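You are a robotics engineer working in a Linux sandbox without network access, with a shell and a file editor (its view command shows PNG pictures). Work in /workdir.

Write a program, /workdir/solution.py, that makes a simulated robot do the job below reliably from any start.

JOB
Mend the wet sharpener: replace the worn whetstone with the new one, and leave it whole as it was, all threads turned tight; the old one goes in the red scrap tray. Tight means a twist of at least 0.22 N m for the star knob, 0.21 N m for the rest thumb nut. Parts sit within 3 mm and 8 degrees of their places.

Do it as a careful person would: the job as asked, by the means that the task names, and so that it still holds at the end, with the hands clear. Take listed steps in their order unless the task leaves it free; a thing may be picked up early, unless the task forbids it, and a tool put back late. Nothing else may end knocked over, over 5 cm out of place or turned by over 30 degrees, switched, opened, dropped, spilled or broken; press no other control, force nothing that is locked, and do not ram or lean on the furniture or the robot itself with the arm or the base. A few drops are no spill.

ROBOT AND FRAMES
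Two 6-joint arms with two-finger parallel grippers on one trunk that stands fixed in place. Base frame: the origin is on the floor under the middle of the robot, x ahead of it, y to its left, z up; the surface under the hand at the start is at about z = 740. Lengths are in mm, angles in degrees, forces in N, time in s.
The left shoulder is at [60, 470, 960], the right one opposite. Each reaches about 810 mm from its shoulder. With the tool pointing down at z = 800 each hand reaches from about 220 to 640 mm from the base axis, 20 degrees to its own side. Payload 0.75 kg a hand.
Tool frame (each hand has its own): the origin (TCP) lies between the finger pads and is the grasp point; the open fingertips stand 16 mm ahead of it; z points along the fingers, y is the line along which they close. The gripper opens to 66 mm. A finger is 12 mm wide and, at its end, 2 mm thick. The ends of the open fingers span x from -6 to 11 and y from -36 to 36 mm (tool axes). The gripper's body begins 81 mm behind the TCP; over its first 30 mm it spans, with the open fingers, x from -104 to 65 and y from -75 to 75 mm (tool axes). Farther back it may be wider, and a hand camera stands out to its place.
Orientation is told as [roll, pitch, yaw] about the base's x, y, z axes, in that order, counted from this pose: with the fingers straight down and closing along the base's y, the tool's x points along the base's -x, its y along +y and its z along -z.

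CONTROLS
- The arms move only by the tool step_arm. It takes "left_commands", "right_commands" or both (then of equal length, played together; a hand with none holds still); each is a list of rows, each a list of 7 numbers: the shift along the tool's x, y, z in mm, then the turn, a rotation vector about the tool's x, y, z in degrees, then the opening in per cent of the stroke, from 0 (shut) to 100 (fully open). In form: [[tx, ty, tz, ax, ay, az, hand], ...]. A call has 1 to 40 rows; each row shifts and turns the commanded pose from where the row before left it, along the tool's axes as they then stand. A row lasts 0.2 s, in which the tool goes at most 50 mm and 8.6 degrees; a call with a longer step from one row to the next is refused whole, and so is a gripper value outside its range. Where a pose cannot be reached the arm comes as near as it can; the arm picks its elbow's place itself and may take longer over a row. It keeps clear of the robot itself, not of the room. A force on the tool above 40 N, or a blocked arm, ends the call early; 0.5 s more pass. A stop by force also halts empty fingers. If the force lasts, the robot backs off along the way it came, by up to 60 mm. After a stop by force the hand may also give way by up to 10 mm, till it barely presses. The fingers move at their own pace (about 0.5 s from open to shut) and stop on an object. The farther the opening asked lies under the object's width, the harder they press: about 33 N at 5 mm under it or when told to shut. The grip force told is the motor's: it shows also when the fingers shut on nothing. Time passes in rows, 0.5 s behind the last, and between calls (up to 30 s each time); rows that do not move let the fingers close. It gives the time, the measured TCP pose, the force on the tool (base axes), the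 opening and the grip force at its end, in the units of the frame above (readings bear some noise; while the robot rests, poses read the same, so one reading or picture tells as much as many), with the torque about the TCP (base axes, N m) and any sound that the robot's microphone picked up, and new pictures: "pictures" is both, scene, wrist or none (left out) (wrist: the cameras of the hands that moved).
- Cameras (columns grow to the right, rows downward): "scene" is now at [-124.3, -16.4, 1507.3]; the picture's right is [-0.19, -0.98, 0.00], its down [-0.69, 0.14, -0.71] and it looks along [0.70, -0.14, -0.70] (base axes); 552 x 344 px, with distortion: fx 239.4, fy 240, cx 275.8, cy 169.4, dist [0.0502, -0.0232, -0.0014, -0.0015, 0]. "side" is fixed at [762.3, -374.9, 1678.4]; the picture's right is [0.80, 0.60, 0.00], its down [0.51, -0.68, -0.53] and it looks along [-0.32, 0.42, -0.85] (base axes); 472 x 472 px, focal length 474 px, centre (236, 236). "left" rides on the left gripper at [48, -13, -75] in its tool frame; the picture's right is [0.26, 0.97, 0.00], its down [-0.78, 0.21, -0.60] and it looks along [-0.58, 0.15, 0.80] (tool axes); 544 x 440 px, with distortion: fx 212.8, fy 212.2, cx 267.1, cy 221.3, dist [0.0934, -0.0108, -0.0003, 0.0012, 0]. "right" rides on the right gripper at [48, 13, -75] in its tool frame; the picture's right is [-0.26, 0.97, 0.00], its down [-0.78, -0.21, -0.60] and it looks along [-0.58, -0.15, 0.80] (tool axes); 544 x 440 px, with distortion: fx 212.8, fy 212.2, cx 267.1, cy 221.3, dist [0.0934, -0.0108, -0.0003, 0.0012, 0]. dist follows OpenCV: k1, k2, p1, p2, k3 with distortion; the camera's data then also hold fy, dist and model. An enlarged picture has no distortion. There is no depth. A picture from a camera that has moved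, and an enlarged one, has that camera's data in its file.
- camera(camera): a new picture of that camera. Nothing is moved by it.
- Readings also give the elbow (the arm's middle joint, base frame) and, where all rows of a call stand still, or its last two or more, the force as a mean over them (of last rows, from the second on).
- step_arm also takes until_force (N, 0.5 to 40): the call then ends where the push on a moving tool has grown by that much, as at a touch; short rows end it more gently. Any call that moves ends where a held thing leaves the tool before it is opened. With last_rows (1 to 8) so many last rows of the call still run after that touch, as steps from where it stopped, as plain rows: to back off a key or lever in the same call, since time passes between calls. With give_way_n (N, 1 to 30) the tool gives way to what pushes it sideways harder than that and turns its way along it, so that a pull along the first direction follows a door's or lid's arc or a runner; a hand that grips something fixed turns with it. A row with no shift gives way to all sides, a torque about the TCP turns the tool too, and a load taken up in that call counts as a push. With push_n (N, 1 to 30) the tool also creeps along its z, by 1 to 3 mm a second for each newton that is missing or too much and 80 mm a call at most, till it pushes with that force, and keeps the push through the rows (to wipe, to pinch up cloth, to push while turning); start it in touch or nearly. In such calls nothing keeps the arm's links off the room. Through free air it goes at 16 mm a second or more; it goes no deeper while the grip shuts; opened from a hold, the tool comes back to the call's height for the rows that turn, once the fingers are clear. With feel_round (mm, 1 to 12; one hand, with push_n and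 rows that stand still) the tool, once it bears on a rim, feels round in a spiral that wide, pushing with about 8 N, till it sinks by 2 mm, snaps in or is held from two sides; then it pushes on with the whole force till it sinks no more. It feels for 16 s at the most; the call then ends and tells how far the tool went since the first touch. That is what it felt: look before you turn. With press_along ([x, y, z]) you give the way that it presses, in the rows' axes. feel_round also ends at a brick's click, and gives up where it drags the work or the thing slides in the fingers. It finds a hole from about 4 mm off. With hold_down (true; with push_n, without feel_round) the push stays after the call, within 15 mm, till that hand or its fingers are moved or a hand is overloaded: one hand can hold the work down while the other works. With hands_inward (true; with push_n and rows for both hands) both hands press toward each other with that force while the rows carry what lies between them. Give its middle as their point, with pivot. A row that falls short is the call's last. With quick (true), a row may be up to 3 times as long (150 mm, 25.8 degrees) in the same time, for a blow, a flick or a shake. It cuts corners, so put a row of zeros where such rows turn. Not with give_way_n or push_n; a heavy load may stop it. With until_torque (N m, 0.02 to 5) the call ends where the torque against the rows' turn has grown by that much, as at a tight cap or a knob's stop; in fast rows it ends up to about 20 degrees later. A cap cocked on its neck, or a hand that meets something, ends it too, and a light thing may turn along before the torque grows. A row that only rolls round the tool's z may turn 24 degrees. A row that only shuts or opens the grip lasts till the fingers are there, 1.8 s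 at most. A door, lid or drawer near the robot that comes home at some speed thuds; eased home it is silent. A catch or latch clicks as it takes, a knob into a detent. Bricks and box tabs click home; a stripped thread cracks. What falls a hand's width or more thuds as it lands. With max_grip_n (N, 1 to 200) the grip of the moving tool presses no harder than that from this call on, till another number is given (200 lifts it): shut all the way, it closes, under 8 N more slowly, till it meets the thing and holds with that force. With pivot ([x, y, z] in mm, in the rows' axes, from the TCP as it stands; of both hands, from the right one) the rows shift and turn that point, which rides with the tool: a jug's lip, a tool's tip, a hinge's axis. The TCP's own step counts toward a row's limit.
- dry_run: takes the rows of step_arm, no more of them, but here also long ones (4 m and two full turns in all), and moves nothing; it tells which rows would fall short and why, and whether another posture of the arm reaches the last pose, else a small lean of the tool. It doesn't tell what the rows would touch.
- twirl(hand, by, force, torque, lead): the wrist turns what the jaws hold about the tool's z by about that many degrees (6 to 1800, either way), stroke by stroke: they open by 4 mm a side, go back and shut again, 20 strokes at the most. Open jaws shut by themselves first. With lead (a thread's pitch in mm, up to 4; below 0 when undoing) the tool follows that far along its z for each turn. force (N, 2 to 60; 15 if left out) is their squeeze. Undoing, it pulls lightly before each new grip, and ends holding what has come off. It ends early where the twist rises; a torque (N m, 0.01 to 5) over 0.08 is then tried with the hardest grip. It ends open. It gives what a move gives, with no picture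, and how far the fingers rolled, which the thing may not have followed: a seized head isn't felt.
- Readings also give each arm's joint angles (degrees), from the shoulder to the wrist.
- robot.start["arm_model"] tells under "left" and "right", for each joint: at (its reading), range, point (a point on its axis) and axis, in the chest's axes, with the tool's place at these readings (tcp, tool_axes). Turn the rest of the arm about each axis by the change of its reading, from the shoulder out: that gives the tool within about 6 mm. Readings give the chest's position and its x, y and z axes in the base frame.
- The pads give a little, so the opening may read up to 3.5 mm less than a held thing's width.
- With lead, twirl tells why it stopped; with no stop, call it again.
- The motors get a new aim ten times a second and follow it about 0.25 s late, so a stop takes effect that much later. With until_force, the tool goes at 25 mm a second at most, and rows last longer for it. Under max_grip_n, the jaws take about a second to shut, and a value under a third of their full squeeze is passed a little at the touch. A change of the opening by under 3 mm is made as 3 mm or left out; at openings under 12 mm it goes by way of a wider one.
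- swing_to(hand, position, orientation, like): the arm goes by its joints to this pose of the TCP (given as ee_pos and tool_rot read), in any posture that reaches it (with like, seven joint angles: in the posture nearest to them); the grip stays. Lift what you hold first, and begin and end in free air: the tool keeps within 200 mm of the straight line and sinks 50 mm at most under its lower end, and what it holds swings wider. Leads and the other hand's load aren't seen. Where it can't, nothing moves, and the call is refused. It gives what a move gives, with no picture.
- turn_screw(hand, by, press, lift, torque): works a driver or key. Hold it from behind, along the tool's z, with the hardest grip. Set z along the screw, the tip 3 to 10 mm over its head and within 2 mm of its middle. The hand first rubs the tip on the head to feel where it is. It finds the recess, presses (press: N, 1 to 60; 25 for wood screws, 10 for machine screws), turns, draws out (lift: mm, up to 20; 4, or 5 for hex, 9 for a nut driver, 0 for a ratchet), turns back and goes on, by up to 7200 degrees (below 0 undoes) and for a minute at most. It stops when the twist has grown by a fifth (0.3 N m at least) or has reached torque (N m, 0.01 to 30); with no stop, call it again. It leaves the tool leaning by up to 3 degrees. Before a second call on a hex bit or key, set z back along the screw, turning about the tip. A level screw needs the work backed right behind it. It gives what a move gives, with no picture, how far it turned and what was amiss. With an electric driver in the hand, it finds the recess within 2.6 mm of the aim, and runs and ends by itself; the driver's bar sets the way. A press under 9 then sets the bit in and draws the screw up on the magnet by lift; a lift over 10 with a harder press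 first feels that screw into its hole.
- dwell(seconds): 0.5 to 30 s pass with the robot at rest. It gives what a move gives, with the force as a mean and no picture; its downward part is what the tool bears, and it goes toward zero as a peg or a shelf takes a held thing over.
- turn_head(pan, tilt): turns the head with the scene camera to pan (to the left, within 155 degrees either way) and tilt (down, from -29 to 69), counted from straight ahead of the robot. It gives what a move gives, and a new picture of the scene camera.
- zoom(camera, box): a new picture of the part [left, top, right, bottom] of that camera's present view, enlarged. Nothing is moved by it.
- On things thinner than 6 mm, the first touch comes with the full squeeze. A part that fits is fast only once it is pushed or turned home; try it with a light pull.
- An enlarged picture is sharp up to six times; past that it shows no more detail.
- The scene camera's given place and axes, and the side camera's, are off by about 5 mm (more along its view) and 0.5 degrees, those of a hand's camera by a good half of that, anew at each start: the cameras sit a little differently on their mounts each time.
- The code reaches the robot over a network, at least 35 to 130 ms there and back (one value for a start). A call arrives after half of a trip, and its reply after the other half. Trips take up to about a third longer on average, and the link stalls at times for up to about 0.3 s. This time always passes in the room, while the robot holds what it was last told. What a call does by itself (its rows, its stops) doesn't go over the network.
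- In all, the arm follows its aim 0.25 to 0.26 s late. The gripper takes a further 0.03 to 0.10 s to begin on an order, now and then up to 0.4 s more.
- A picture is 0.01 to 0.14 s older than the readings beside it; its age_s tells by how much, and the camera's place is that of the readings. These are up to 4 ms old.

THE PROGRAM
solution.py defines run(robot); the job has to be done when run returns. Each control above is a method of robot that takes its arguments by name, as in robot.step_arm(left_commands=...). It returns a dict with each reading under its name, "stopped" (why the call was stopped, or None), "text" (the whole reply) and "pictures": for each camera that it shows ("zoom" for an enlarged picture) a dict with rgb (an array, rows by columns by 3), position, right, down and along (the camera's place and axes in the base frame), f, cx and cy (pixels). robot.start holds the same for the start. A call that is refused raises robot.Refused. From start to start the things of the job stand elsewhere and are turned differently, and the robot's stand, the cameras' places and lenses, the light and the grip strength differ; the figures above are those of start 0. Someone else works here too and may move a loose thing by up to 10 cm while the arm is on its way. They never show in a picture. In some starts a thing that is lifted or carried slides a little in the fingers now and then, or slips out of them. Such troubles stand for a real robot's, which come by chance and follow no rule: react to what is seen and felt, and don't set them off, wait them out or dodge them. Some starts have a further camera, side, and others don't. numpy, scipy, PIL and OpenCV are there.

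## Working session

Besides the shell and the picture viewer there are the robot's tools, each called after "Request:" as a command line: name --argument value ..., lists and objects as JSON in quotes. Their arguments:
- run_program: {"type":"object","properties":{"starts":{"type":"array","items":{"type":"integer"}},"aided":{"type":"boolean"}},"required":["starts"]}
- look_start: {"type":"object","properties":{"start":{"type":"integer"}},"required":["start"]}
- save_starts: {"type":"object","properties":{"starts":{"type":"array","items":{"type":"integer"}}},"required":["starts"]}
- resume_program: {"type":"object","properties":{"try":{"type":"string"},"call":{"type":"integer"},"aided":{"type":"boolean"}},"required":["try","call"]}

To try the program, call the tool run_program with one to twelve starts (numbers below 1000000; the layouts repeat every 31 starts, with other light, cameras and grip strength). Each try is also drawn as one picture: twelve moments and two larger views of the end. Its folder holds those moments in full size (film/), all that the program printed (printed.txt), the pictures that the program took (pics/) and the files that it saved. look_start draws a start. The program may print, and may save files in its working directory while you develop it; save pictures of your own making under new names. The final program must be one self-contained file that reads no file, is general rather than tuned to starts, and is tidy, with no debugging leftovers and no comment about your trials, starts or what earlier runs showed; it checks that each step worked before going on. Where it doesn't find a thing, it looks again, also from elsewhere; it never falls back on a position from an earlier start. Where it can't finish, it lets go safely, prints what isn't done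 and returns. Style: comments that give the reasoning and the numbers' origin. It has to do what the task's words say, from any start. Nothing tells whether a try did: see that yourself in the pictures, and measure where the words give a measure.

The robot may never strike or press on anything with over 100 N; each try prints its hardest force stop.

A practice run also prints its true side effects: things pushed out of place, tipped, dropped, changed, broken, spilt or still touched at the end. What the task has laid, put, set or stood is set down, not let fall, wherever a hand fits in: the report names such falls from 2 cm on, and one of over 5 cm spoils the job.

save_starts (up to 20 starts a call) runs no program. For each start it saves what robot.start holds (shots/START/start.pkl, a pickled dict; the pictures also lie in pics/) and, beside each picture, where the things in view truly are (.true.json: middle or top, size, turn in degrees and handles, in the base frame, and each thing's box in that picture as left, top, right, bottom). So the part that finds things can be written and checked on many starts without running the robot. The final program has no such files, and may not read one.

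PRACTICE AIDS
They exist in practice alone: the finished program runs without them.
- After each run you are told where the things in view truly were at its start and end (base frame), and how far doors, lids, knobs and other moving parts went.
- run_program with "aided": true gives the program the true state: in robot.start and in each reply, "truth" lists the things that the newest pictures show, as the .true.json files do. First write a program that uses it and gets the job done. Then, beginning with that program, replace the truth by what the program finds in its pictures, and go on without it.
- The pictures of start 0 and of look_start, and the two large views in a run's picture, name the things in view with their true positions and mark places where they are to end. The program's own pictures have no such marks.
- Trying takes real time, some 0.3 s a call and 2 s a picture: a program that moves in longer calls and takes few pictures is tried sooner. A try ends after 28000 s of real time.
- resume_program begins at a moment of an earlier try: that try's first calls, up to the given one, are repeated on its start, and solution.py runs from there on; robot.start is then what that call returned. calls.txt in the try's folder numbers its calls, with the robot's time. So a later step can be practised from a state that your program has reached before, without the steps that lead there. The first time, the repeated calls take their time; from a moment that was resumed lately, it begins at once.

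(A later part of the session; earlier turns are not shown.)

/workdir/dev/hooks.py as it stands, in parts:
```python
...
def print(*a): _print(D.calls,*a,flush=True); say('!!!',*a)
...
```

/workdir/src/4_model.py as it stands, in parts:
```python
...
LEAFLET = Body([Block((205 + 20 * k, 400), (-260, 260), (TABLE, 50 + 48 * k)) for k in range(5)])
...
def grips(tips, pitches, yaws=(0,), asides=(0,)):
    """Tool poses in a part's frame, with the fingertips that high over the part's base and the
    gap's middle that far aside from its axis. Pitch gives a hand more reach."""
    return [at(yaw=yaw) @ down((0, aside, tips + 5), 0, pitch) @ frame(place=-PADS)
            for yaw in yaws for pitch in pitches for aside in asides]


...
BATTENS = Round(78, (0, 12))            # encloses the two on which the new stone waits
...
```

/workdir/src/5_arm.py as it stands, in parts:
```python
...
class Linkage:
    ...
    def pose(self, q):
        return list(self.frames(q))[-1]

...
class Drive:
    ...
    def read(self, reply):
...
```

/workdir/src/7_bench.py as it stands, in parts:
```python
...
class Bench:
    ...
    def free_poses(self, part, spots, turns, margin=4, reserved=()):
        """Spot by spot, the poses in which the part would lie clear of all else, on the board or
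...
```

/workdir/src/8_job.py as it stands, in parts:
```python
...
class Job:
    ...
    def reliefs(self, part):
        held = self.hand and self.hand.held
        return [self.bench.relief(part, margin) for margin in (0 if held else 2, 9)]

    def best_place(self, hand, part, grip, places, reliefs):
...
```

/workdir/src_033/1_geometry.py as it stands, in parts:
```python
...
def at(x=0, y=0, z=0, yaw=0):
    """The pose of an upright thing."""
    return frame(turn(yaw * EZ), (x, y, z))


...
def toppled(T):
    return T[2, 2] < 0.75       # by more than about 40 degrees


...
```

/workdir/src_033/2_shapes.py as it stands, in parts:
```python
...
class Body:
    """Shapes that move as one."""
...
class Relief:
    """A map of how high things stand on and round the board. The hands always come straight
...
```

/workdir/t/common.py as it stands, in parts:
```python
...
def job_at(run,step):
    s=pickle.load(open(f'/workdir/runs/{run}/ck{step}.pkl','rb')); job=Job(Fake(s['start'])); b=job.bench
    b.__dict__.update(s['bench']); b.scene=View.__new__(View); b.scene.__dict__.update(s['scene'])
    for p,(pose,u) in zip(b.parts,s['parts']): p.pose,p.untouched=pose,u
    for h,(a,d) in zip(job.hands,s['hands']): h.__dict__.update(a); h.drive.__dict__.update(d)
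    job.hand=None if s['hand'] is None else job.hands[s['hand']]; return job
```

```bash
cd /workdir; cat > t/unreach.py <<'E'
# share of fallen poses that no grip reaches
exec(open('/workdir/t/common.py').read())
rng=np.random.default_rng(0); name=sys.argv[1]; res=[]
extra=dict(nut=(5.5,.5),knob=(6.5,5.5),feeder=(39,39))[name]
for k in range(int(sys.argv[2])):
    run=rng.choice(['031_start53','031_start55','031_start57','031_start58','031_start60','031_start61','031_start62']); job=job_at(run,{'nut':6,'knob':10,'feeder':5}[name]+rng.integers(0,2)); b=job.bench
    b.fixtures.append(Body([BATTENS],at(85,275))); p={'nut':b.nuts[0],'knob':b.knob,'feeder':b.feeder}[name]; p.untouched=p.threaded=False
    lie=p.lies[rng.integers(1,len(p.lies))]
    while True:
        f=list(b.free_poses(p,np.array([[rng.uniform(-110,150),rng.uniform(-300,300),0]]),[at(yaw=rng.uniform(0,360))@lie],1))
        if f: break
    p.pose=f[0]; R=job.reliefs(p); starts=[(0,p.pose@s) for s in p.spins]
    def ok(G): return any(job.best_place(h,p,g,starts,R)[0]<np.inf for h in job.hands for g in G)
    yaws=(0,180) if name!='feeder' else (0,90,180,270)
    a=ok(p.turning if toppled(p.pose) else p.grips)
    more=grips(extra[0],range(-90,91,10),yaws)+grips(extra[1],[*range(-180,-99,10),*range(100,180,10)],yaws)
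    c=a or ok(more); 
    if not a:
        R0=R; R=[Relief([LEAFLET],0)]*2; d=ok(more); print(run[-2:],p.pose[:3,3].round(),p.pose[:3,2].round(1),'more',c,'free air',d,flush=True)
    res.append((a,c))
print(name,np.mean(res,0))
E
export OMP_NUM_THREADS=1; (timeout 540 sh -c 'python3 t/unreach.py nut 60; python3 t/unreach.py feeder 60' > v/m1.txt 2>&1 &  timeout 540 sh -c 'python3 t/unreach.py knob 80; python3 t/sweep.py "[(365,50),(465,-150),(415,100)]" "[(0,0,0)]"' > v/m2.txt 2>&1; wait); cat v/m1.txt | cut -c1-200; cat v/m2.txt | cut -c1-250
```

```text
61 [127.  64.  91.] [-0. -0. -1.] more False free air True
53 [ 69. -67.  91.] [ 0.  0. -1.] more False free air True
57 [ 100. -162.   13.] [-0.7  0.7  0. ] more False free air True
55 [ 105. -159.   13.] [-0.9 -0.3  0. ] more False free air True
58 [-86.  48.  91.] [-0.  0. -1.] more False free air True
58 [-105.  134.   13.] [0.8 0.7 0. ] more False free air True
53 [115. 180.  13.] [0.5 0.9 0. ] more False free air True
58 [138. 210.  13.] [ 0.9 -0.5  0. ] more True free air True
55 [  -7. -169.   13.] [0. 1. 0.] more True free air True
57 [-57. 153.  13.] [-0.9 -0.5  0. ] more False free air True
61 [ 151. -148.   13.] [-0.5  0.9  0. ] more True free air True
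57 [ 59. -82.  88.] [0.9 0.5 0. ] more False free air True
60 [  67. -154.   13.] [-0.9  0.4  0. ] more False free air True
nut [0.78 0.83]
55 [-108.  238.   25.] [ 0.4 -0.9  0. ] more True free air True
60 [ 16. 112. 100.] [ 0.9 -0.5  0. ] more False free air True
61 [ 75. -87. 100.] [0.9 0.5 0. ] more False free air True
57 [-66. 224.  25.] [ 0.5 -0.9  0. ] more True free air True
60 [ 40. 164.  25.] [-1. -0.  0.] more False free air True
60 [132. 197.  25.] [ 0.5 -0.9  0. ] more True free air True
57 [ -51. -201.   25.] [-0.7 -0.7  0. ] more True free air True
60 [-99. 160.  25.] [1.  0.1 0. ] more False free air True
55 [-59. 155.  25.] [1.  0.1 0. ] more False free air True
57 [ 97. -53. 100.] [ 0.4 -0.9  0. ] more False free air True
55 [128. 105. 100.] [-0.8 -0.6  0. ] more True free air True
57 [ 97. 141.  25.] [-0.8  0.6  0. ] more False free air True
61 [-24. 191.  25.] [ 0.9 -0.5  0. ] more True free air True
61 [ 10. 143.  25.] [0.8 0.6 0. ] more False free air True
58 [ -70. -220.   25.] [-0.1  1.   0. ] more True free air True
57 [-120. -212.   25.] [0.9 0.3 0. ] more True free air True
62 [153. 187.  25.] [-0.6 -0.8  0. ] more False free air True
feeder [0.72 0.85]
61 [126.  54.  90.] [0.1 1.  0. ] more True free air True
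55 [144. 190.  15.] [-1. -0.  0.] more False free air True
53 [ 74. -61. 100.] [-0.5 -0.5 -0.7] more True free air True
57 [ 100. -162.    5.] [-0.5  0.5  0.7] more False free air True
55 [ 101. -160.    3.] [-0.4 -0.1  0.9] more False free air True
60 [ 93. -62.  90.] [0.1 1.  0. ] more False free air True
60 [-105.  134.   25.] [ 0.5  0.5 -0.7] more False free air True
58 [-15. 155.   5.] [ 0.7 -0.3  0.7] more False free air True
58 [-57. 153.  25.] [-0.6 -0.4 -0.7] more False free air True
61 [ 153. -150.   15.] [-0.5  0.9  0. ] more False free air True
60 [  16. -142.    3.] [-0.2 -0.3  0.9] more False free air True
57 [101. -51.  90.] [ 0.3 -1.   0. ] more True free air True
60 [  66. -154.    5.] [-0.6  0.3  0.7] more False free air True
60 [ -3. 152.   5.] [0.5 0.5 0.7] more True free air True
57 [  64. -147.    5.] [-0.5  0.5  0.7] more False free air True
55 [ 72. 172.  15.] [0.8 0.5 0. ] more False free air True
55 [  4. 135.   5.] [0.6 0.3 0.7] more False free air True
53 [128. -86.  80.] [ 0.6 -0.3  0.7] more False free air True
53 [ 79. -66.  90.] [-0.2 -1.   0. ] more True free air True
62 [-14. 225.  15.] [ 0.9 -0.4  0. ] more True free air True
55 [   4. -155.    5.] [-0.3  0.6  0.7] more True free air True
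55 [ 29. 207.  15.] [-1. -0.  0.] more False free air True
60 [ -51. -292.    5.] [0.4 0.6 0.7] more False free air True
knob [0.71 0.8 ]
(365, 50) (0, 0, 0) []
(465, -150) (0, 0, 0) ['right thumb nut r s453 $11', '(new stone: relay)', 'new stone l s507 $8', array([-68., 240.,   0.])]
(415, 100) (0, 0, 0) []
```

```bash
cd /workdir && ls && cat build.sh && wc -l src/*.py && cat src/1_geometry.py src/2_*.py
```

```text
__pycache__
build.sh
dbg.txt
dev
mk.sh
mont.py
pics
runs
sheet.py
shots
solution.py
src
src_031
src_032
src_033
start0
summ.py
t
v
#!/bin/bash
# ./build.sh [dev files] : final program, plus optional debug hooks
cat src/[1-8]_*.py "$@" > solution.py
  144 src/1_geometry.py
  248 src/2_shapes.py
  223 src/3_vision.py
  229 src/4_model.py
  186 src/5_arm.py
  255 src/6_hand.py
  255 src/7_bench.py
  460 src/8_job.py
 2000 total
"""Replace the worn whetstone of the wet sharpener with the new one.

The sharpener comes apart from the top: drip feeder, two thumb nuts, tool rest, star knob and
flange are laid on its board, the worn stone goes into the tray, and the new stone and the other
parts go back in reverse order, as the leaflet shows.

The fits leave one or two millimetres, and the arms' readings are off by far more than that. So
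all places come from the cameras: outline models of the sharpener and its parts are matched to the
edges in the pictures. The match of the sharpener calibrates the hand that took the picture; the
match of a part tells where it lies, or how it sits between the fingers.

Lengths are in mm, angles in degrees, forces in N and torques in N m. A pose is a 4 x 4 matrix,
and is given in the sharpener's frame unless said otherwise: the origin lies on the board's top
under the spindle, x points to the drip feeder, y to the left and z up.
"""
from collections import namedtuple
from functools import lru_cache
from itertools import islice, product

import cv2
import numpy as np
from scipy.linalg import block_diag
from scipy.spatial import ConvexHull


class Trouble(Exception):
    """A step went wrong in a way that a fresh attempt may put right."""


class GiveUp(Exception):
    """The job cannot be carried on."""


# ------------------------------------------------------------------------------------- geometry

EX, EY, EZ = np.eye(3)
ORIGIN = np.zeros(3)
DOWN = np.diag([-1.0, 1.0, -1.0])       # the tool's axes at roll, pitch and yaw zero


def length(v):
    return np.linalg.norm(v, axis=-1)


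def unit(v):
    v = np.asarray(v, float)
    return v / np.maximum(length(v), 1e-9)[..., None]


def turn(vector):
    """The rotation matrix of a rotation vector."""
    return cv2.Rodrigues(np.radians(np.asarray(vector, float)))[0]


def turn_vector(R):
    """The rotation vector of a rotation matrix."""
    skew = np.array([R[2, 1] - R[1, 2], R[0, 2] - R[2, 0], R[1, 0] - R[0, 1]]) / 2
    return unit(skew) * np.degrees(np.arctan2(length(skew), (np.trace(R) - 1) / 2))


def frame(R=np.eye(3), place=ORIGIN):
    T = np.eye(4)
    T[:3, :3], T[:3, 3] = R, place
    return T


def at(x=0, y=0, z=0, yaw=0):
    """The pose of an upright thing."""
    return frame(turn(yaw * EZ), (x, y, z))


def down(place, yaw=0, pitch=0):
    """The pose of a tool that points down; pitch leans the hand to its camera's side."""
    return frame(turn(yaw * EZ) @ turn(-pitch * EY) @ DOWN, place)


def up(T, by):
    return at(z=by) @ T


def inverse(T):
    return frame(T[:3, :3].T, -T[:3, :3].T @ T[:3, 3])


def apply(T, points):
    return np.asarray(points, float) @ T[:3, :3].T + T[:3, 3]


def shifted(T, change, pivot):
    """T, shifted by change[:3] and turned about the pivot by change[3:]."""
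    R = turn(change[3:])
    return frame(R, pivot + change[:3] - R @ pivot) @ T


def offset(T, reference, point=ORIGIN):
    """The shift (of a point that rides with the pose) and the turn from the reference to T."""
    return np.r_[apply(T, point) - apply(reference, point),
                 turn_vector(T[:3, :3] @ reference[:3, :3].T)]


def heading(v):
    return np.degrees(np.arctan2(v[1], v[0]))


def upright(T):
    return at(*T[:3, 3], heading(T[:, 0]))


def tilt(T):
    return np.degrees(np.arccos(min(1.0, abs(T[2, 2]))))


def toppled(T):
    return T[2, 2] < 0.75       # by more than about 40 degrees


def first(items):
    return items[0]


def spaced(low, high, step):
    """Even steps, none longer than step, from low to high."""
    return np.linspace(low, high, int(np.ceil(abs(high - low) / step)) + 1)


def eased(count):
    """Shares of a way, slow at both ends, with no step longer than one in count."""
    return (1 - np.cos(np.linspace(0, np.pi, int(count * np.pi / 2) + 2)[1:])) / 2


def lattice(*axes):
    return np.stack(np.meshgrid(*axes, indexing="ij"), -1).reshape(-1, len(axes))


def variances(*spreads):
    return np.diag(np.square(np.hstack(spreads).astype(float)))


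def kalman(state, covariance, slope, residual, noise):
    """A state and its covariance after a measurement that differs by residual."""
    gain = covariance @ slope.T @ np.linalg.inv(slope @ covariance @ slope.T + noise)
    return state + gain @ residual, covariance - gain @ slope @ covariance


# --------------------------------------------------------------------------------------- shapes
# A shape tells which of its edges face an eye, which lines of sight it blocks and which ground it
# covers. Edges are rows of 12 numbers: a point, the edge's direction, the outward direction and
# a tone, which is how the shape's colour differs from its background's (a direction in Lab).
# Going by colour differences rather than colours makes the match indifferent to light and cast.

ANY = (0, 0, 0)
DARK, BRIGHT = (-1, 0, 0), (1, 0, 0)
GREEN, BLUE, RED = (0, -1, 0), (0, 0, -1), (0, 0.9, 0.45)
ORANGE, BRASS = (0.1, 0.7, 0.7), (0.3, 0, 0.95)
BLACK_ON_GREEN = (-0.7, 0.7, 0)


def edge_rows(points, along, outward, tone, keep=slice(None)):
    columns = [np.broadcast_to(c, points.shape) for c in (points, along, outward, tone)]
    return np.hstack(columns)[keep]


def straight_edge(a, b, outward, tone, step):
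    count = max(4, int(length(b - a) / step))
    shares = (np.arange(count) + 0.5) / count
    return edge_rows(a + shares[:, None] * (b - a), unit(b - a), outward, tone)


def compass(radius, step):
    """Angles round a circle, about step apart on it, and the outward direction at each."""
    count = max(15, int(2 * np.pi * radius / step))
    angles = (np.arange(count) + 0.5) * 2 * np.pi / count
    return angles, np.stack([np.cos(angles), np.sin(angles), np.zeros(count)], 1)


def slab_span(eye, sights, low, high):
    """The shares of the lines of sight at which they enter and leave the range low to high."""
    sights = np.where(np.abs(sights) < 1e-9, 1e-9, sights)
    a, b = (low - eye) / sights, (high - eye) / sights
    return np.minimum(a, b), np.maximum(a, b)


def tube_span(eye, sights, radius):
    """As slab_span, for an endless tube round the z axis."""
    square = length(sights[:, :2]) ** 2 + 1e-12
    middle = -(sights[:, :2] @ eye[:2]) / square
    room = middle ** 2 - (eye[:2] @ eye[:2] - radius ** 2) / square
    half = np.sqrt(np.maximum(room, 0))
    return np.where(room > 0, middle - half, 9.0), np.where(room > 0, middle + half, -9.0)


class Round:
    """A cylinder or ring round z. show names the edges that are sharp enough to match: the rims
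    top, base, bore and floor (the bore's lower end), and far, foot and side, which are the top,
    the base and the wall only where they are on the outline."""

    def __init__(self, radius, z, place=(0, 0), bore=0, tone=ANY, show=""):
        self.radius, self.bore, self.tone, self.show = radius, bore, tone, show.split()
        self.bottom, self.top = z
        self.axis = np.array([*place, 0.0])
        self.middle = self.axis + self.top * EZ

    def edges(self, eye, step):
        eye = eye - self.axis
        for name in self.show:
            if name == "side":
                yield from self.sides(eye, step)
                continue
            radius, sign = (self.bore, -1) if name in ("bore", "floor") else (self.radius, 1)
            _, out = compass(radius, step)
            yield self.rim(eye, name, radius * out, sign * out)

    def rim(self, eye, name, ring, normals):
        """A rim is on the outline where either its wall or its face is turned to the eye."""
        z, face = (self.bottom, -EZ) if name in ("base", "foot", "floor") else (self.top, EZ)
        points = ring + z * EZ
        outlined = ((normals * (eye - points)).sum(1) > 0) != ((eye - points) @ face > 0)
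        return edge_rows(self.axis + points, np.cross(EZ, normals), normals + face,
                         np.outer(outlined, self.tone), outlined | (name not in ("far", "foot")))

    def sides(self, eye, step):
        distance = length(eye[:2])
        if distance > 1.3 * self.radius:
            for sign in (-1, 1):
                angle = np.arctan2(eye[1], eye[0]) + sign * np.arccos(self.radius / distance)
                out = np.array([np.cos(angle), np.sin(angle), 0])
                foot = self.axis + self.radius * out
                yield straight_edge(foot + (self.bottom + 0.5) * EZ, foot + (self.top - 0.5) * EZ,
                                    out, self.tone, step)

    def hides(self, eye, sights, grow):
        eye = eye - self.axis
        a, b = slab_span(eye[2], sights[:, 2], self.bottom - grow, self.top + grow)
        c, d = tube_span(eye, sights, self.radius + grow)
        enter, leave = np.maximum(np.maximum(a, c), 0), np.minimum(np.minimum(b, d), 1)
        if not self.bore:
            return enter < leave
        c, d = tube_span(eye, sights, self.bore - grow)
        return (enter < leave) & ((enter < c) | (d < leave))

    def covers(self, points):
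        distance = np.hypot(points[:, 0] - self.axis[0], points[:, 1] - self.axis[1])
        return (distance <= self.radius) & (distance >= self.bore)


class Star(Round):
    """A prism whose radius swells five times round by the height of its lobes."""

    def __init__(self, radius, lobe, z, tone):
        super().__init__(radius, z, tone=tone)
        self.lobe = lobe

    def edges(self, eye, step):
        angles, out = compass(self.radius, step)
        radius = (self.radius + self.lobe * np.cos(5 * angles))[:, None]
        swell = (-5 * self.lobe * np.sin(5 * angles))[:, None]
        ring, normals = radius * out, unit(radius * out - swell * np.cross(EZ, out))
        for name in ("far", "foot"):
            yield self.rim(eye, name, ring, normals)
        facing = (normals * (eye - ring)).sum(1)
        for k in np.flatnonzero(facing * np.roll(facing, 1) < 0):       # where the wall turns away
            k -= abs(facing[k - 1]) < abs(facing[k])
            yield straight_edge(ring[k] + self.bottom * EZ, ring[k] + self.top * EZ, normals[k],
                                self.tone, step)

    def hides(self, eye, sights, grow):
        # The shape's own edges (grow < 0) can only be hidden by its core.
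        core = Round(self.radius + np.sign(grow) * self.lobe, (self.bottom, self.top))
        return core.hides(eye, sights, grow)


class Spot:
    """A flat round patch that differs in tone from what surrounds it."""

    def __init__(self, radius, z, tone, place=(0, 0)):
        self.radius, self.tone, self.middle = radius, tone, np.array([*place, z])
        self.bottom = self.top = z

    def edges(self, eye, step):
        _, out = compass(self.radius, step)
        yield edge_rows(self.middle + self.radius * out, np.cross(EZ, out), out, self.tone)

    def hides(self, eye, sights, grow):
        return np.zeros(len(sights), bool)

    def covers(self, points):
        return np.zeros(len(points), bool)


class Block:
    """A box with edges rounded by soft; with a wall, it is open at the top. show names the edges to
    match: top, side and foot on the outline, and with crease also between two faces in view."""

    def __init__(self, x, y, z, soft=0, wall=np.inf, tone=ANY, show=""):
        self.low, self.high = np.array([x, y, z], float).T
        self.soft, self.wall, self.tone, self.show = soft, wall, tone, show.split()
        self.middle, (self.bottom, self.top) = (self.low + self.high) / 2, z

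    def edges(self, eye, step):
        half = (self.high - self.low) / 2 - self.soft
        for axis in range(3):
            along, across, over = np.roll(np.eye(3), -axis, 0)
            for u, v in ((a * across, b * over) for a in (-1, 1) for b in (-1, 1)):
                if ("foot", "side", "top")[int((u + v)[2]) + 1] in self.show:
                    middle, run = self.middle + (u + v) * half, along * half
                    for normal, outward, tone in self.rims(eye - middle, u, v):
                        rim = middle + self.soft * normal
                        yield straight_edge(rim - run, rim + run, outward, tone, step)

    def rims(self, eye, u, v):
        """How the rounded edge between the faces that look along u and v shows to the eye."""
        a, b = eye @ u, eye @ v
        if min(a, b) > self.soft:
            if "crease" in self.show:
                yield unit(u + v), u, ANY
            return
        graze = np.arccos(min(1.0, self.soft / max(np.hypot(a, b), 1e-9)))
        for angle in (np.arctan2(b, a) - graze, np.arctan2(b, a) + graze):
            if np.cos(angle) > 0 and np.sin(angle) > 0:
                normal = np.cos(angle) * u + np.sin(angle) * v
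                yield normal, normal, self.tone

    def hides(self, eye, sights, grow):
        inset = 0.42 * self.soft - grow         # 1 - 1 / sqrt(3): inside the rounded corners
        enter, leave = slab_span(eye, sights, self.low + inset, self.high - inset)
        enter, leave = np.maximum(enter.max(1), 0), leave.min(1)
        # An open box hides only what lies beyond it.
        return (enter < np.minimum(leave, 1)) & (np.isinf(self.wall) | (leave < 1))

    def covers(self, points):
        depth = np.minimum(points[:, :2] - self.low[:2], self.high[:2] - points[:, :2]).min(1)
        return (depth >= 0) & (depth <= self.wall)


class Hull:
    """A dark convex body, with some lines on it to match."""

    def __init__(self, corners, lines=()):
        self.middle, self.lines = np.mean(corners, 0), lines
        self.planes = ConvexHull(corners).equations

    def edges(self, eye, step):
        for a, b in self.lines:
            normal = unit(np.cross(b - a, eye - a))
            yield straight_edge(a, b, normal * np.sign(normal @ (a - self.middle)), DARK, step)

    def hides(self, eye, sights, grow):
        height = self.planes[:, :3] @ eye + self.planes[:, 3] - grow
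        slope = sights @ self.planes[:, :3].T
        crossing = -height / np.where(np.abs(slope) < 1e-9, 1e-9, slope)
        return np.where(slope < 0, crossing, 0).max(1) < np.where(slope >= 0, crossing, 1).min(1)


class Body:
    """Shapes that move as one."""

    def __init__(self, shapes, pose=np.eye(4)):
        self.shapes, self.pose = shapes, pose

    def moved(self, move):
        return Body(self.shapes, move @ self.pose)


class Relief:
    """A map of how high things stand on and round the board. The hands always come straight
    from above, so a hand that clears this map also has a free way there and back."""

    CELL = 2.0
    X, Y = spaced(-300, 400, CELL), spaced(-640, 640, CELL)

    def __init__(self, bodies, margin):
        """Everything counts as wider by the margin."""
        maps = [self.chart(tuple(b.shapes), *b.pose[:3, 3], heading(b.pose[:, 0])) for b in bodies]
        size = 2 * int(round(margin / self.CELL)) + 1
        disc = cv2.getStructuringElement(cv2.MORPH_ELLIPSE, (size, size))
        self.heights = cv2.dilate(np.max(maps, 0), disc)

    @staticmethod
    @lru_cache(32)
    def chart(shapes, x, y, z, yaw):
        local = apply(inverse(at(x, y, 0, yaw)), lattice(Relief.X, Relief.Y, [0]))
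        tops = [np.where(shape.covers(local), shape.top + z, TABLE) for shape in shapes]
        return np.float32(np.max(tops, 0)).reshape(len(Relief.X), len(Relief.Y))

    def under(self, points):
        cells = np.rint((points[:, :2] - (self.X[0], self.Y[0])) / self.CELL).astype(int)
        return self.heights[tuple(np.clip(cells, 0, np.subtract(self.heights.shape, 1)).T)]

    def clearance(self, points):
        return (points[:, 2] - self.under(points)).min()
```

```bash
cd /workdir && cat src/3_*.py src/4_*.py
```

```text
# --------------------------------------------------------------------------------------- vision

# move: the rigid correction of the bodies; share, count: the edge points that found an edge in
# the picture; covariance: of the correction.
Match = namedtuple("Match", "move share count covariance")
SWELL = 0.5


class View:
    """A picture with its camera. told is the camera's pose in the base frame as the robot gives
    it; pose is the best knowledge of it."""

    def __init__(self, picture):
        # The power lifts the shadows, in which the hand's own work mostly lies.
        rgb = (np.ascontiguousarray(picture["rgb"], np.float32) / 255) ** 0.7
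        self.lab = cv2.cvtColor(cv2.GaussianBlur(rgb, (0, 0), 0.7), cv2.COLOR_RGB2Lab)
        self.size = np.array(rgb.shape[1::-1])
        self.focal = np.array([picture["f"], picture.get("fy", picture["f"])])
        self.centre = np.array([picture["cx"], picture["cy"]]) - 0.5    # counts from pixel middles
        self.distortion = picture.get("dist", np.zeros(5))
        u, _, v = np.linalg.svd(np.transpose([picture[k] for k in ("right", "down", "along")]))
        self.pose = self.told = frame(u @ v, picture["position"])

    @property
    def eye(self):
        return self.pose[:3, 3]

    def pixel_size(self, point):
        return length(point - self.eye) / self.focal[0]

    def project(self, points):
        local = (points - self.eye) @ self.pose[:3, :3]
        depth = np.maximum(local[..., 2], 1e-3)
        x, y = local[..., 0] / depth, local[..., 1] / depth
        square = np.minimum(x * x + y * y, 4.0)     # the lens polynomial folds back farther out
        k1, k2, p1, p2, k3 = self.distortion
        radial = 1 + square * (k1 + square * (k2 + square * k3))
        u = x * radial + 2 * p1 * x * y + p2 * (square + 2 * x * x)
        v = y * radial + 2 * p2 * x * y + p1 * (square + 2 * y * y)
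        return np.stack([u, v], -1) * self.focal + self.centre

    def shows(self, points):
        pixels = self.project(points)
        ahead = unit(points - self.eye) @ self.pose[:3, 2] > 0.45
        return ahead & ((pixels > 3) & (pixels < self.size - 4)).all(-1)

    def coloured(self, points, colour):
        """For each row of points, the share that shows the colour."""
        lab = sample(self.lab, self.project(points))
        return ((colour.low < lab) & (lab < colour.high)).all(-1).mean(-1)

    def gradients(self, blur):
        """The colour step across and down the picture, scaled to the height of a sharp edge."""
        lab = cv2.GaussianBlur(self.lab, (0, 0), blur)
        return [cv2.Sobel(lab, -1, *order) / 8 * 2.5 * blur for order in ((1, 0), (0, 1))]


def hidden(eye, points, bodies, grow, short):
    """Which points lie behind the bodies, were these larger by grow. The last stretch (short) of
    each line of sight is left out, so that a thing doesn't hide what it merely touches."""
    sights = points - eye - short * unit(points - eye)
    result = np.zeros(len(points), bool)
    for body in bodies:
        local_eye, local_sights = apply(inverse(body.pose), eye), sights @ body.pose[:3, :3]
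        for shape in body.shapes:
            result |= shape.hides(local_eye, local_sights, grow)
    return result


class Outline:
    """Points on the edges that the bodies show to a camera, some pixels (spacing) apart, each
    with its tone and with the outward normal of its edge in the picture. With others given, it
    holds only the points that are in the picture and not behind those."""

    def __init__(self, view, bodies, others=None, spacing=4.0):
        rows = [np.zeros((0, 12))]
        for body in bodies:
            eye, R = apply(inverse(body.pose), view.eye), body.pose[:3, :3]
            for shape in body.shapes:
                step = spacing * view.pixel_size(apply(body.pose, shape.middle))
                rows += [np.hstack([apply(body.pose, e[:, :3]), e[:, 3:6] @ R.T, e[:, 6:9] @ R.T,
                                    e[:, 9:]]) for e in shape.edges(eye, step)]
        rows = np.vstack(rows)
        if others is not None:
            rows = rows[view.shows(rows[:, :3])]
            rows = rows[~hidden(view.eye, rows[:, :3], others, 0.7, 5)]
        rows = rows[~hidden(view.eye, rows[:, :3], bodies, -0.25, 0.3)]
        self.points, along, outward, self.tones = np.split(rows, 4, axis=1)
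        self.pixels = view.project(self.points)
        self.tangents = unit(view.project(self.points + 0.1 * along) - self.pixels)
        normals = self.tangents[:, ::-1] * (1, -1)
        outward = view.project(self.points + 0.1 * outward) - self.pixels
        self.normals = normals * np.where((outward * normals).sum(1) < 0, -1, 1)[:, None]

    def contrast(self, steps):
        """How well the colour steps from outside to inside agree with the points' tones."""
        toned = np.maximum((steps * self.tones).sum(-1), 0)
        return np.where(self.tones.any(1), toned, length(steps))

    def nearby_edges(self, view, reach):
        """The four strongest edges within reach (pixels) of each point: their distance along the
        normal, and a weight that is a half for a step of 6 in Lab. Steps under 2.5 are grain."""
        distances = np.arange(-reach - 2, reach + 2.1, 0.5)
        line = self.pixels + distances[:, None, None] * self.normals
        colours = np.mean([sample(view.lab, line + aside * self.tangents)
                           for aside in (-1.2, 0, 1.2)], 0)
        profile = self.contrast(colours[:-4] - colours[4:]).T
        before, middle, after = profile[:, :-2], profile[:, 1:-1], profile[:, 2:]
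        height = np.where((middle > before) & (middle >= after) & (middle > 2.5), middle, 0)
        bend = np.minimum(before - 2 * middle + after, -1e-6)
        peak = np.where(height > 0, distances[3:-3] + 0.25 * (before - after) / bend, 0)
        best = np.argsort(-height, 1)[:, :4]
        peak, height = np.take_along_axis(peak, best, 1), np.take_along_axis(height, best, 1)
        return peak, height / (height + 6)

    def sway(self, view, pivot):
        """How far each point moves along its normal per mm of shift and per degree of turn."""
        shifts = np.transpose([((view.project(self.points + 0.01 * axis) - self.pixels)
                                * self.normals).sum(1) / 0.01 for axis in np.eye(3)])
        return np.hstack([shifts, np.radians(np.cross(self.points - pivot, shifts))])

    def scores(self, view, gradients, placings):
        """For each placing of all the points: how well the picture's edges run through them."""
        right, below = (sample(g, view.project(placings), cv2.BORDER_CONSTANT) for g in gradients)
        across = -right * self.normals[:, :1] - below * self.normals[:, 1:]
        along = length(right * self.tangents[:, :1] + below * self.tangents[:, 1:])
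        # An edge of any tone is met by chance more often, so it counts half.
        strength = self.contrast(across) * np.where(self.tones.any(1), 1, 0.5)
        strength = np.maximum(strength - along, 0)
        # Edges that run alike say the same, so each direction counts as much as any other.
        weights = 1 / (np.abs(self.normals @ self.normals.T) ** 16).sum(1)
        return strength / (strength + 8) @ weights / weights.sum()


def sample(image, pixels, border=cv2.BORDER_REPLICATE):
    pixels = np.clip(pixels, -9, 9999).astype(np.float32)
    return cv2.remap(image, pixels[..., 0], pixels[..., 1], cv2.INTER_LINEAR, borderMode=border)


def match(view, bodies, others, pivot, covariance, reaches, move=np.eye(4)):
    """Move the bodies, as far as the covariance (of shift and turn about the pivot) makes likely,
    so that their outline lies on the picture's edges. Each point pulls toward the edges near it,
    ever more narrowly, so that shadows and strange edges lose their hold."""
    # Blur and glints make a thing look larger or smaller by half a pixel or so. This is a seventh
    # unknown, so that it isn't taken for distance.
    prior = np.linalg.inv(block_diag(covariance, SWELL ** 2))
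    for reach in reaches:
        outline = Outline(view, [body.moved(move) for body in bodies], others)
        if len(outline.points) < 8:
            return Match(np.eye(4), 0, 0, covariance)
        distances, weights = outline.nearby_edges(view, reach)
        sway = np.column_stack([outline.sway(view, apply(move, pivot)), np.ones(len(weights))])
        change, pull_home = np.zeros(7), -prior[:, :6] @ offset(move, np.eye(4), pivot)
        for width in np.geomspace(reach / 2, 0.7, 7):
            near = weights * np.exp(-0.5 * ((distances - (sway @ change)[:, None]) / width) ** 2)
            # 0.15 stands for "none of these edges"; neighbours err alike, so four count as one.
            near /= (near.sum(1, keepdims=True) + 0.15) * 4 * width ** 2
            information = sway.T * near.sum(1) @ sway + prior
            change = np.linalg.solve(information, sway.T @ (near * distances).sum(1) + pull_home)
        move = shifted(move, change[:6], apply(move, pivot))
    found = ((np.abs(distances - (sway @ change)[:, None]) < 1.2) & (weights > 0)).any(1)
    return Match(move, found.mean(), found.sum(), np.linalg.inv(information)[:6, :6])


def best_moves(view, bodies, others, moves, blur):
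    """Of the given rigid moves, the eight that lay the bodies' outline best on the picture, best
    first. Moves that lay it within 7 pixels of a better one lead to the same match."""
    outline = Outline(view, bodies, others, spacing=6)
    if len(moves) == 1 or not len(outline.points):
        return [np.eye(4)]
    moves, best = np.array(moves), []
    placings = outline.points @ moves[:, :3, :3].transpose(0, 2, 1) + moves[:, None, :3, 3]
    scores, pixels = outline.scores(view, view.gradients(blur), placings), view.project(placings)
    while len(best) < 8 and scores.max() >= 0:
        best.append(moves[scores.argmax()])
        scores[length(pixels - pixels[scores.argmax()]).max(1) < 7] = -1
    return best


def fit(view, body, others, moves, covariance, reaches=(6, 3)):
    """The body's pose and its match, starting from the best of the given moves. A later start
    has to end better than an earlier one by more points than chance would give it."""
    found = None
    for start in best_moves(view, [body], others, moves, 1.5):
        trial = match(view, [body], others, body.pose[:3, 3], covariance, reaches, start)
        if found is None or trial.count > found.count + 3:
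            found = trial
    return found.move @ body.pose, found


def aim_camera(view, bodies, others, span, covariance):
    """Correct the view's pose by bodies whose places are known. The camera may be turned by up
    to span degrees from where it is believed to point."""
    if span:
        sweep = spaced(-span, span, span / 7)
        turns = lattice(sweep, sweep, sweep[3:-3:2]) @ view.pose[:3, :3].T
        moves = [shifted(np.eye(4), np.r_[ORIGIN, vector], view.eye) for vector in turns]
        view.pose = inverse(best_moves(view, bodies, others, moves, 2.2)[0]) @ view.pose
    found = match(view, bodies, others, view.eye, covariance, (8, 4, 3) if span else (6, 3))
    view.pose = inverse(found.move) @ view.pose
    return found


def likely_poses(view, shapes, centre, span, turns, sift=lambda turned, places: places):
    """The best few poses for the shapes within span (in x and y) of the centre, best first. They
    lie as in one of the turns; sift tells at which of the places, and how high, they could."""
    pixel, gradients, found = view.pixel_size(centre), view.gradients(1.4), []
    # The outline changes with the line of sight, so the area is split in tiles of 60 pixels.
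    tiles = np.ceil(np.multiply(span, (2, 2)) / (60 * pixel))
    half = span / tiles
    shifts = lattice(*(spaced(-h, h, 2.5 * pixel) for h in half), [0])
    for tile in lattice(*((2 * np.arange(n) + 1 - n) * h for n, h in zip(tiles, half)), [0]):
        here = []
        for turned in turns if view.shows(centre + tile + shifts).any() else ():
            places = sift(turned, centre + tile + shifts)
            if not len(places):
                continue
            middle = np.median(places, 0)
            outline = Outline(view, [Body(shapes, at(*middle) @ turned)], spacing=5)
            scores = outline.scores(view, gradients, outline.points + (places - middle)[:, None])
            here.append((-scores.max(), at(*places[scores.argmax()]) @ turned))
        found += sorted(here, key=first)[:3]        # so that one busy spot doesn't crowd out all
    return [pose for _, pose in sorted(found, key=first)[:15]]
# ---------------------------------------------------------------------------------------- model
# The sizes are those of the sharpener, its parts and the gripper, as measured in pictures.

TABLE = -12                             # the board is 12 thick
BOARD_HEIGHT = 740 - TABLE              # over the floor; the table's height is given as 740
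DECK = 75                               # the top of the green housing
MIDDLE = np.array([30.0, 0, DECK])      # of the housing; edges to match crowd round it
POSTS = ((-47, 95), (-47, -95))

SHARPENER = Body([
    Block((-120, 180), (-390, 390), (TABLE, 0), tone=DARK, show="top"),                 # board
    Block((-100, 150), (-120, 120), (4, DECK), soft=8, tone=GREEN, show="top side"),    # housing
    Round(80, (DECK, 91), bore=75.5, tone=BLACK_ON_GREEN, show="far side foot"),        # trough
    Block((83, 145), (-31, 31), (DECK, 114.6), show="top side crease"),         # feeder's socket
    Round(22.5, (DECK, 91.4)),                                      # boss that centres the stone
    *(Round(11, (DECK, 113), post, tone=DARK, show="side") for post in POSTS),
    *(Round(4, (113, 136), post) for post in POSTS),                            # threaded studs
    *(Spot(2.75, 137, BRIGHT, post) for post in POSTS)])
SPINDLE_TOP = 134
SPINDLE = Body([Round(5, (91, SPINDLE_TOP - 1)), Spot(3, SPINDLE_TOP, BRIGHT)])
# The leaflet leans back behind the board; these steps enclose it.
LEAFLET = Body([Block((205 + 20 * k, 400), (-260, 260), (TABLE, 50 + 48 * k)) for k in range(5)])

TIPS = 16.2                             # how far the fingertips stand ahead of the TCP
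PADS = np.array([2, 0, TIPS - 5])       # the middle of the pads' last 10 mm


def finger_pair(gap, corners):
    """Both fingers' corners in the tool's frame, from one finger's with y counted from its pad."""
    return [(np.array(corners) + (0, gap / 2, 0)) * (1, sign, 1) for sign in (-1, 1)]


def finger_ends(gap):
    """The fingers' last 47 mm, with the three edges of each that the hand's camera sees sharply."""
    corners = [(7.9, -0.2, 15.2), (-1.5, -0.2, 15.2), (-18, 4.3, -31.7), (7.9, 2.85, 15.2),
               (13.7, 14.7, -12.9), (-1.5, 2.85, 15.2), (21.3, 4.3, -31.7), (17.6, 22.6, -31.7),
               (-18, 22.6, -31.7)]
    return Body([Hull(c, (c[0:2], c[1:3], c[3:5])) for c in finger_pair(gap, corners)])


# Sections through a finger, from its tip to the gripper's body: z, and the ranges of x and y.
FINGER = ((TIPS, (-2, 8), (0, 3)), (-32, (-19, 22), (4.7, 23)), (-50, (-25, 27), (6.5, 28)),
          (-81, (-25, 27), (9.5, 32)))
FINGER_SECTIONS = np.array([lattice(np.linspace(*x, 6), y, [z]) for z, x, y in FINGER])
# The gripper's body as the robot's description gives it, then the camera's mount and the wrist.
GRIPPER = np.vstack([lattice(spaced(-104, 65, 13), spaced(-75, 75, 13), [-81]),
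                     lattice((-104, 70), spaced(-75, 75, 13), (-96, -111, -130, -150)),
                     lattice((-55, 0, 55), (-55, 0, 55), (-180, -210, -240))])


def fingers(gap):
    return Body([Hull(c) for c in finger_pair(gap, FINGER_SECTIONS.reshape(-1, 3))])


def hand_points(gap):
    """Points all over the hand, in the tool's frame."""
    edges = np.linspace(FINGER_SECTIONS[:-1], FINGER_SECTIONS[1:], 7).reshape(-1, 3)
    return np.vstack([GRIPPER, *finger_pair(gap, edges)])


def grips(tips, pitches, yaws=(0,), asides=(0,)):
    """Tool poses in a part's frame, with the fingertips that high over the part's base and the
    gap's middle that far aside from its axis. Pitch gives a hand more reach."""
    return [at(yaw=yaw) @ down((0, aside, tips + 5), 0, pitch) @ frame(place=-PADS)
            for yaw in yaws for pitch in pitches for aside in asides]


def turning_grips(tips, flipped_tips):
    """Grips for a toppled part. The gripper's body clears the board while the hand leans by up to
    50 degrees to its camera's side, or 40 to the other: one grip gives a quarter turn."""
    return (grips(tips, (-90, -50, -40, 40, 50, 90), (0, 180))
            + grips(flipped_tips, (-140, -130, 130, 140, 180), (0, 180)))


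ON_ITS_SIDE, UPSIDE_DOWN = -90 * EY, 180 * EY

# A range in Lab, wide enough for shade and the cameras' casts, and the least share of a part that
# shows it. Brass mirrors much of what is round it.
Colour = namedtuple("Colour", "low high share")
BLACKISH = Colour((0, -8, -12), (56, 8, 10), 0.8)
GREY_OR_BLUE = Colour((12, -10, -60), (101, 14, 14), 0.4)
YELLOWISH = Colour((10, -16, 14), (101, 14, 90), 0.25)
REDDISH = Colour((20, 7, 8), (101, 70, 60), 0.35)


class Part(Body):
    """A loose thing; its frame lies in the middle of its base.

    period: the turn after which it looks the same, 0 if it is round
    seat: its pose on the whole sharpener
    entry: how far over the seat its base is clear of the spindle, studs or socket
    width, opening: the gap of the fingers when they hold it, and when they come down round it
    stand: where it is best laid aside, on the left; mirrored for the right hand
    tight: the twist that the job asks for its thread
    falls: the turns by which it may come to lie leaning or toppled after a fall
    turning: its grips for when it has toppled
    """

    def __init__(self, name, shapes, colour, period=0, seat=None, entry=0, grips=(), width=0,
                 opening=0, weight=0, stand=None, tight=None, falls=(), turning=()):
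        super().__init__(shapes, seat)
        self.name, self.colour, self.period = name, colour, period
        self.seat, self.entry = seat, entry
        self.grips, self.width, self.opening, self.weight = grips, width, opening, weight
        self.stand, self.tight, self.turning = stand, tight, turning
        self.spins = [at(yaw=yaw) for yaw in range(0, 360, period or 15)]
        self.height = max(shape.top for shape in shapes)
        self.middle = self.height / 2 * EZ
        ground = lattice(*2 * [spaced(-111, 111, 2)], [0])
        self.points = np.vstack([ground[shape.covers(ground)] + z * EZ
                                 for shape in shapes for z in (shape.bottom, shape.top)])
        self.radius = length(self.points[:, :2]).max()
        inner = np.vstack([ground[shape.covers(ground)] + (shape.bottom + shape.top) / 2 * EZ
                           for shape in shapes])
        self.core = inner[np.random.default_rng(0).choice(len(inner), 30, replace=False)]
        self.lies = [self.lying(turn(fall)) for fall in (ORIGIN, *falls)]
        self.untouched, self.threaded, self.fallen = seat is not None, tight is not None, False

    def lying(self, R):
        """The pose in which the part, so turned, lies on level ground round the origin."""
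        return frame(R, (*-(R @ self.middle)[:2], -(self.points @ R[2]).min()))

    def lie_at(self, pose):
        """The way of lying, and the spin about the part's axis, that come nearest to the pose."""
        return max(product(self.lies, self.spins), key=lambda pair: pose[2, :3] @ np.dot(*pair)[2, :3])

    def levelled(self, pose):
        """The pose, turned exactly into the nearest way of lying."""
        lie = np.dot(*self.lie_at(pose))
        return upright(pose @ inverse(lie)) @ lie

    def next_lie(self, lie):
        """A quarter turn nearer to upright."""
        return self.lying(turn(ON_ITS_SIDE)) if lie[2, 2] < -0.5 else np.eye(4)

    def lowest(self, pose):
        return pose[2, 3] + (self.points @ pose[2, :3]).min()

    def sunk(self, pose, relief):
        """How far the part would reach into the ground in that pose."""
        return max(0, relief.under(apply(pose, self.points)).min() - self.lowest(pose))

    def guided(self, pose):
        """How far the part has to rise from that pose to be clear of its spindle or socket."""
        if self.seat is None or length((pose - self.seat)[:2, 3]) > 15:
            return 0
        return max(0, self.entry + self.seat[2, 3] - self.lowest(pose))


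def make_feeder():
    shapes = [Block((-25, 25), (-25, 25), (0, 64.2), soft=4, show="top side"),
              Round(16.5, (64.2, 72.3), tone=BLUE, show="far side foot"),
              Block((-62, -22), (-2.8, 2.8), (22, 27.6), soft=2.7, tone=BLUE, show="top foot"),
              Block((-69, -60), (-3, 3), (12, 26))]
    # The fingertips stay above the spout, so the feeder can be taken by either pair of faces.
    faces = (0, 90, 180, 270)
    return Part("drip feeder", shapes, GREY_OR_BLUE, 360, at(114, 0, 103), entry=11.6, width=48.9, opening=64,
                grips=grips(39, range(-40, 41, 8), faces), weight=1.6, stand=(-92, 360),
                falls=[90 * axis for axis in (EX, -EX, EY)],
                turning=grips(39, (-90, -50, -40, 40, 50, 90), faces))


def make_nut(side, post):
    shapes = [Round(13.6, (5.3, 16), tone=BRASS, show="far side foot"),
              Round(13, (15, 16), bore=4.2, show="bore"),       # anything may show through the bore
              Round(7, (0, 5.3), bore=4.8, show="base floor side")]
    return Part(side + " thumb nut", shapes, YELLOWISH, 0, at(*post, 121), entry=16, width=27.5, opening=44,
                grips=grips(5, spaced(-12, 12, 6)), weight=0.5, stand=(-92, 272), tight=0.21,
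                falls=[ON_ITS_SIDE, UPSIDE_DOWN], turning=turning_grips(5.5, 0.5))


def make_rest():
    shapes = [Block((-12.7, 12.7), (-109.6, 109.6), (0, 8), tone=BRIGHT, show="top foot"),
              Block((-3, 3), (-60, 60), (8, 19.5), show="top crease"),
              *(Spot(4.7, 8, DARK, (0, y)) for _, y in POSTS)]
    # Held a little off its middle, the rib's near end shows in the hand's camera.
    ribs = [grip @ at(x=9) for grip in grips(9.5, (0,), (90, 270))]
    return Part("tool rest", shapes, GREY_OR_BLUE, 360, at(-47, 0, 113), entry=24, width=5.4, opening=20,
                grips=ribs, weight=1.6, stand=(-44, 275), 
                falls=[sign * fall for sign in (1, -1) for fall in (10 * EX, 22 * EX, 40 * EY)])


def make_knob():
    shapes = [Star(16.3, 1.87, (9.75, 21), ANY), Round(9, (0, 9.75), show="base side")]
    # One pad lies on a lobe, the other across the hollow opposite. On its hub and two lobes it
    # leans by 45 degrees, and against other things by any angle.
    return Part("star knob", shapes, BLACKISH, 72, at(0, 0, 119, -18), entry=15, width=32.4, opening=52,
                grips=grips(6, spaced(-12, 12, 6), (90, 270)), weight=0.3, stand=(100, 80),
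                tight=0.22, falls=[-angle * EY for angle in (22, 45, 90, 135, 180)], turning=turning_grips(6.5, 5.5))


def make_flange():
    shapes = [Round(28.8, (0, 4), tone=BRIGHT, show="far foot"),
              Round(12.7, (4, 14), bore=6.05, show="top bore")]
    return Part("stone flange", shapes, GREY_OR_BLUE, 0, at(0, 0, 105), entry=29, width=25.1, opening=42,
                grips=grips(5.5, spaced(-14, 14, 7)), weight=0.7, stand=(-94, 186), falls=[18 * EY])


def make_stone(name, shapes, colour):
    # A stone is wider than the gripper and is taken by its wall. The hand leans so that the inner
    # finger passes beside the spindle; at more than 32 degrees the stone would droop.
    return Part(name, shapes, colour, 0, at(0, 0, 85), entry=6.4, width=39.5, opening=47,
                grips=grips(9.5, (24, 32), asides=(-45, 45)), weight=4.5, stand=(-45, 200),
                falls=[12 * EY, 26 * EY])


def make_worn_stone():
    grooves = map(Spot, (35.4, 38.5, 42, 47.9, 53, 56.9), 6 * [20], 3 * (BRIGHT, DARK))
    shapes = [Round(64.7, (0, 20), bore=25, show="top"), *grooves]
    return make_stone("worn stone", shapes, GREY_OR_BLUE)


def make_new_stone():
    shapes = [Round(64.7, (0, 20), bore=25, tone=ORANGE, show="top side foot bore floor")]
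    stone = make_stone("new stone", shapes, REDDISH)
    stone.pose, stone.untouched = None, False
    return stone


BATTENS = Round(78, (0, 12))            # encloses the two on which the new stone waits
TRAY_FLOOR = 4


def make_tray():
    shapes = [Block((-93, 93), (-93, 93), (0, TRAY_FLOOR)),
              Block((-93, 93), (-93, 93), (0, 22), 3.7, 6, RED, "top")]
    return Part("scrap tray", shapes, REDDISH, 90)
```

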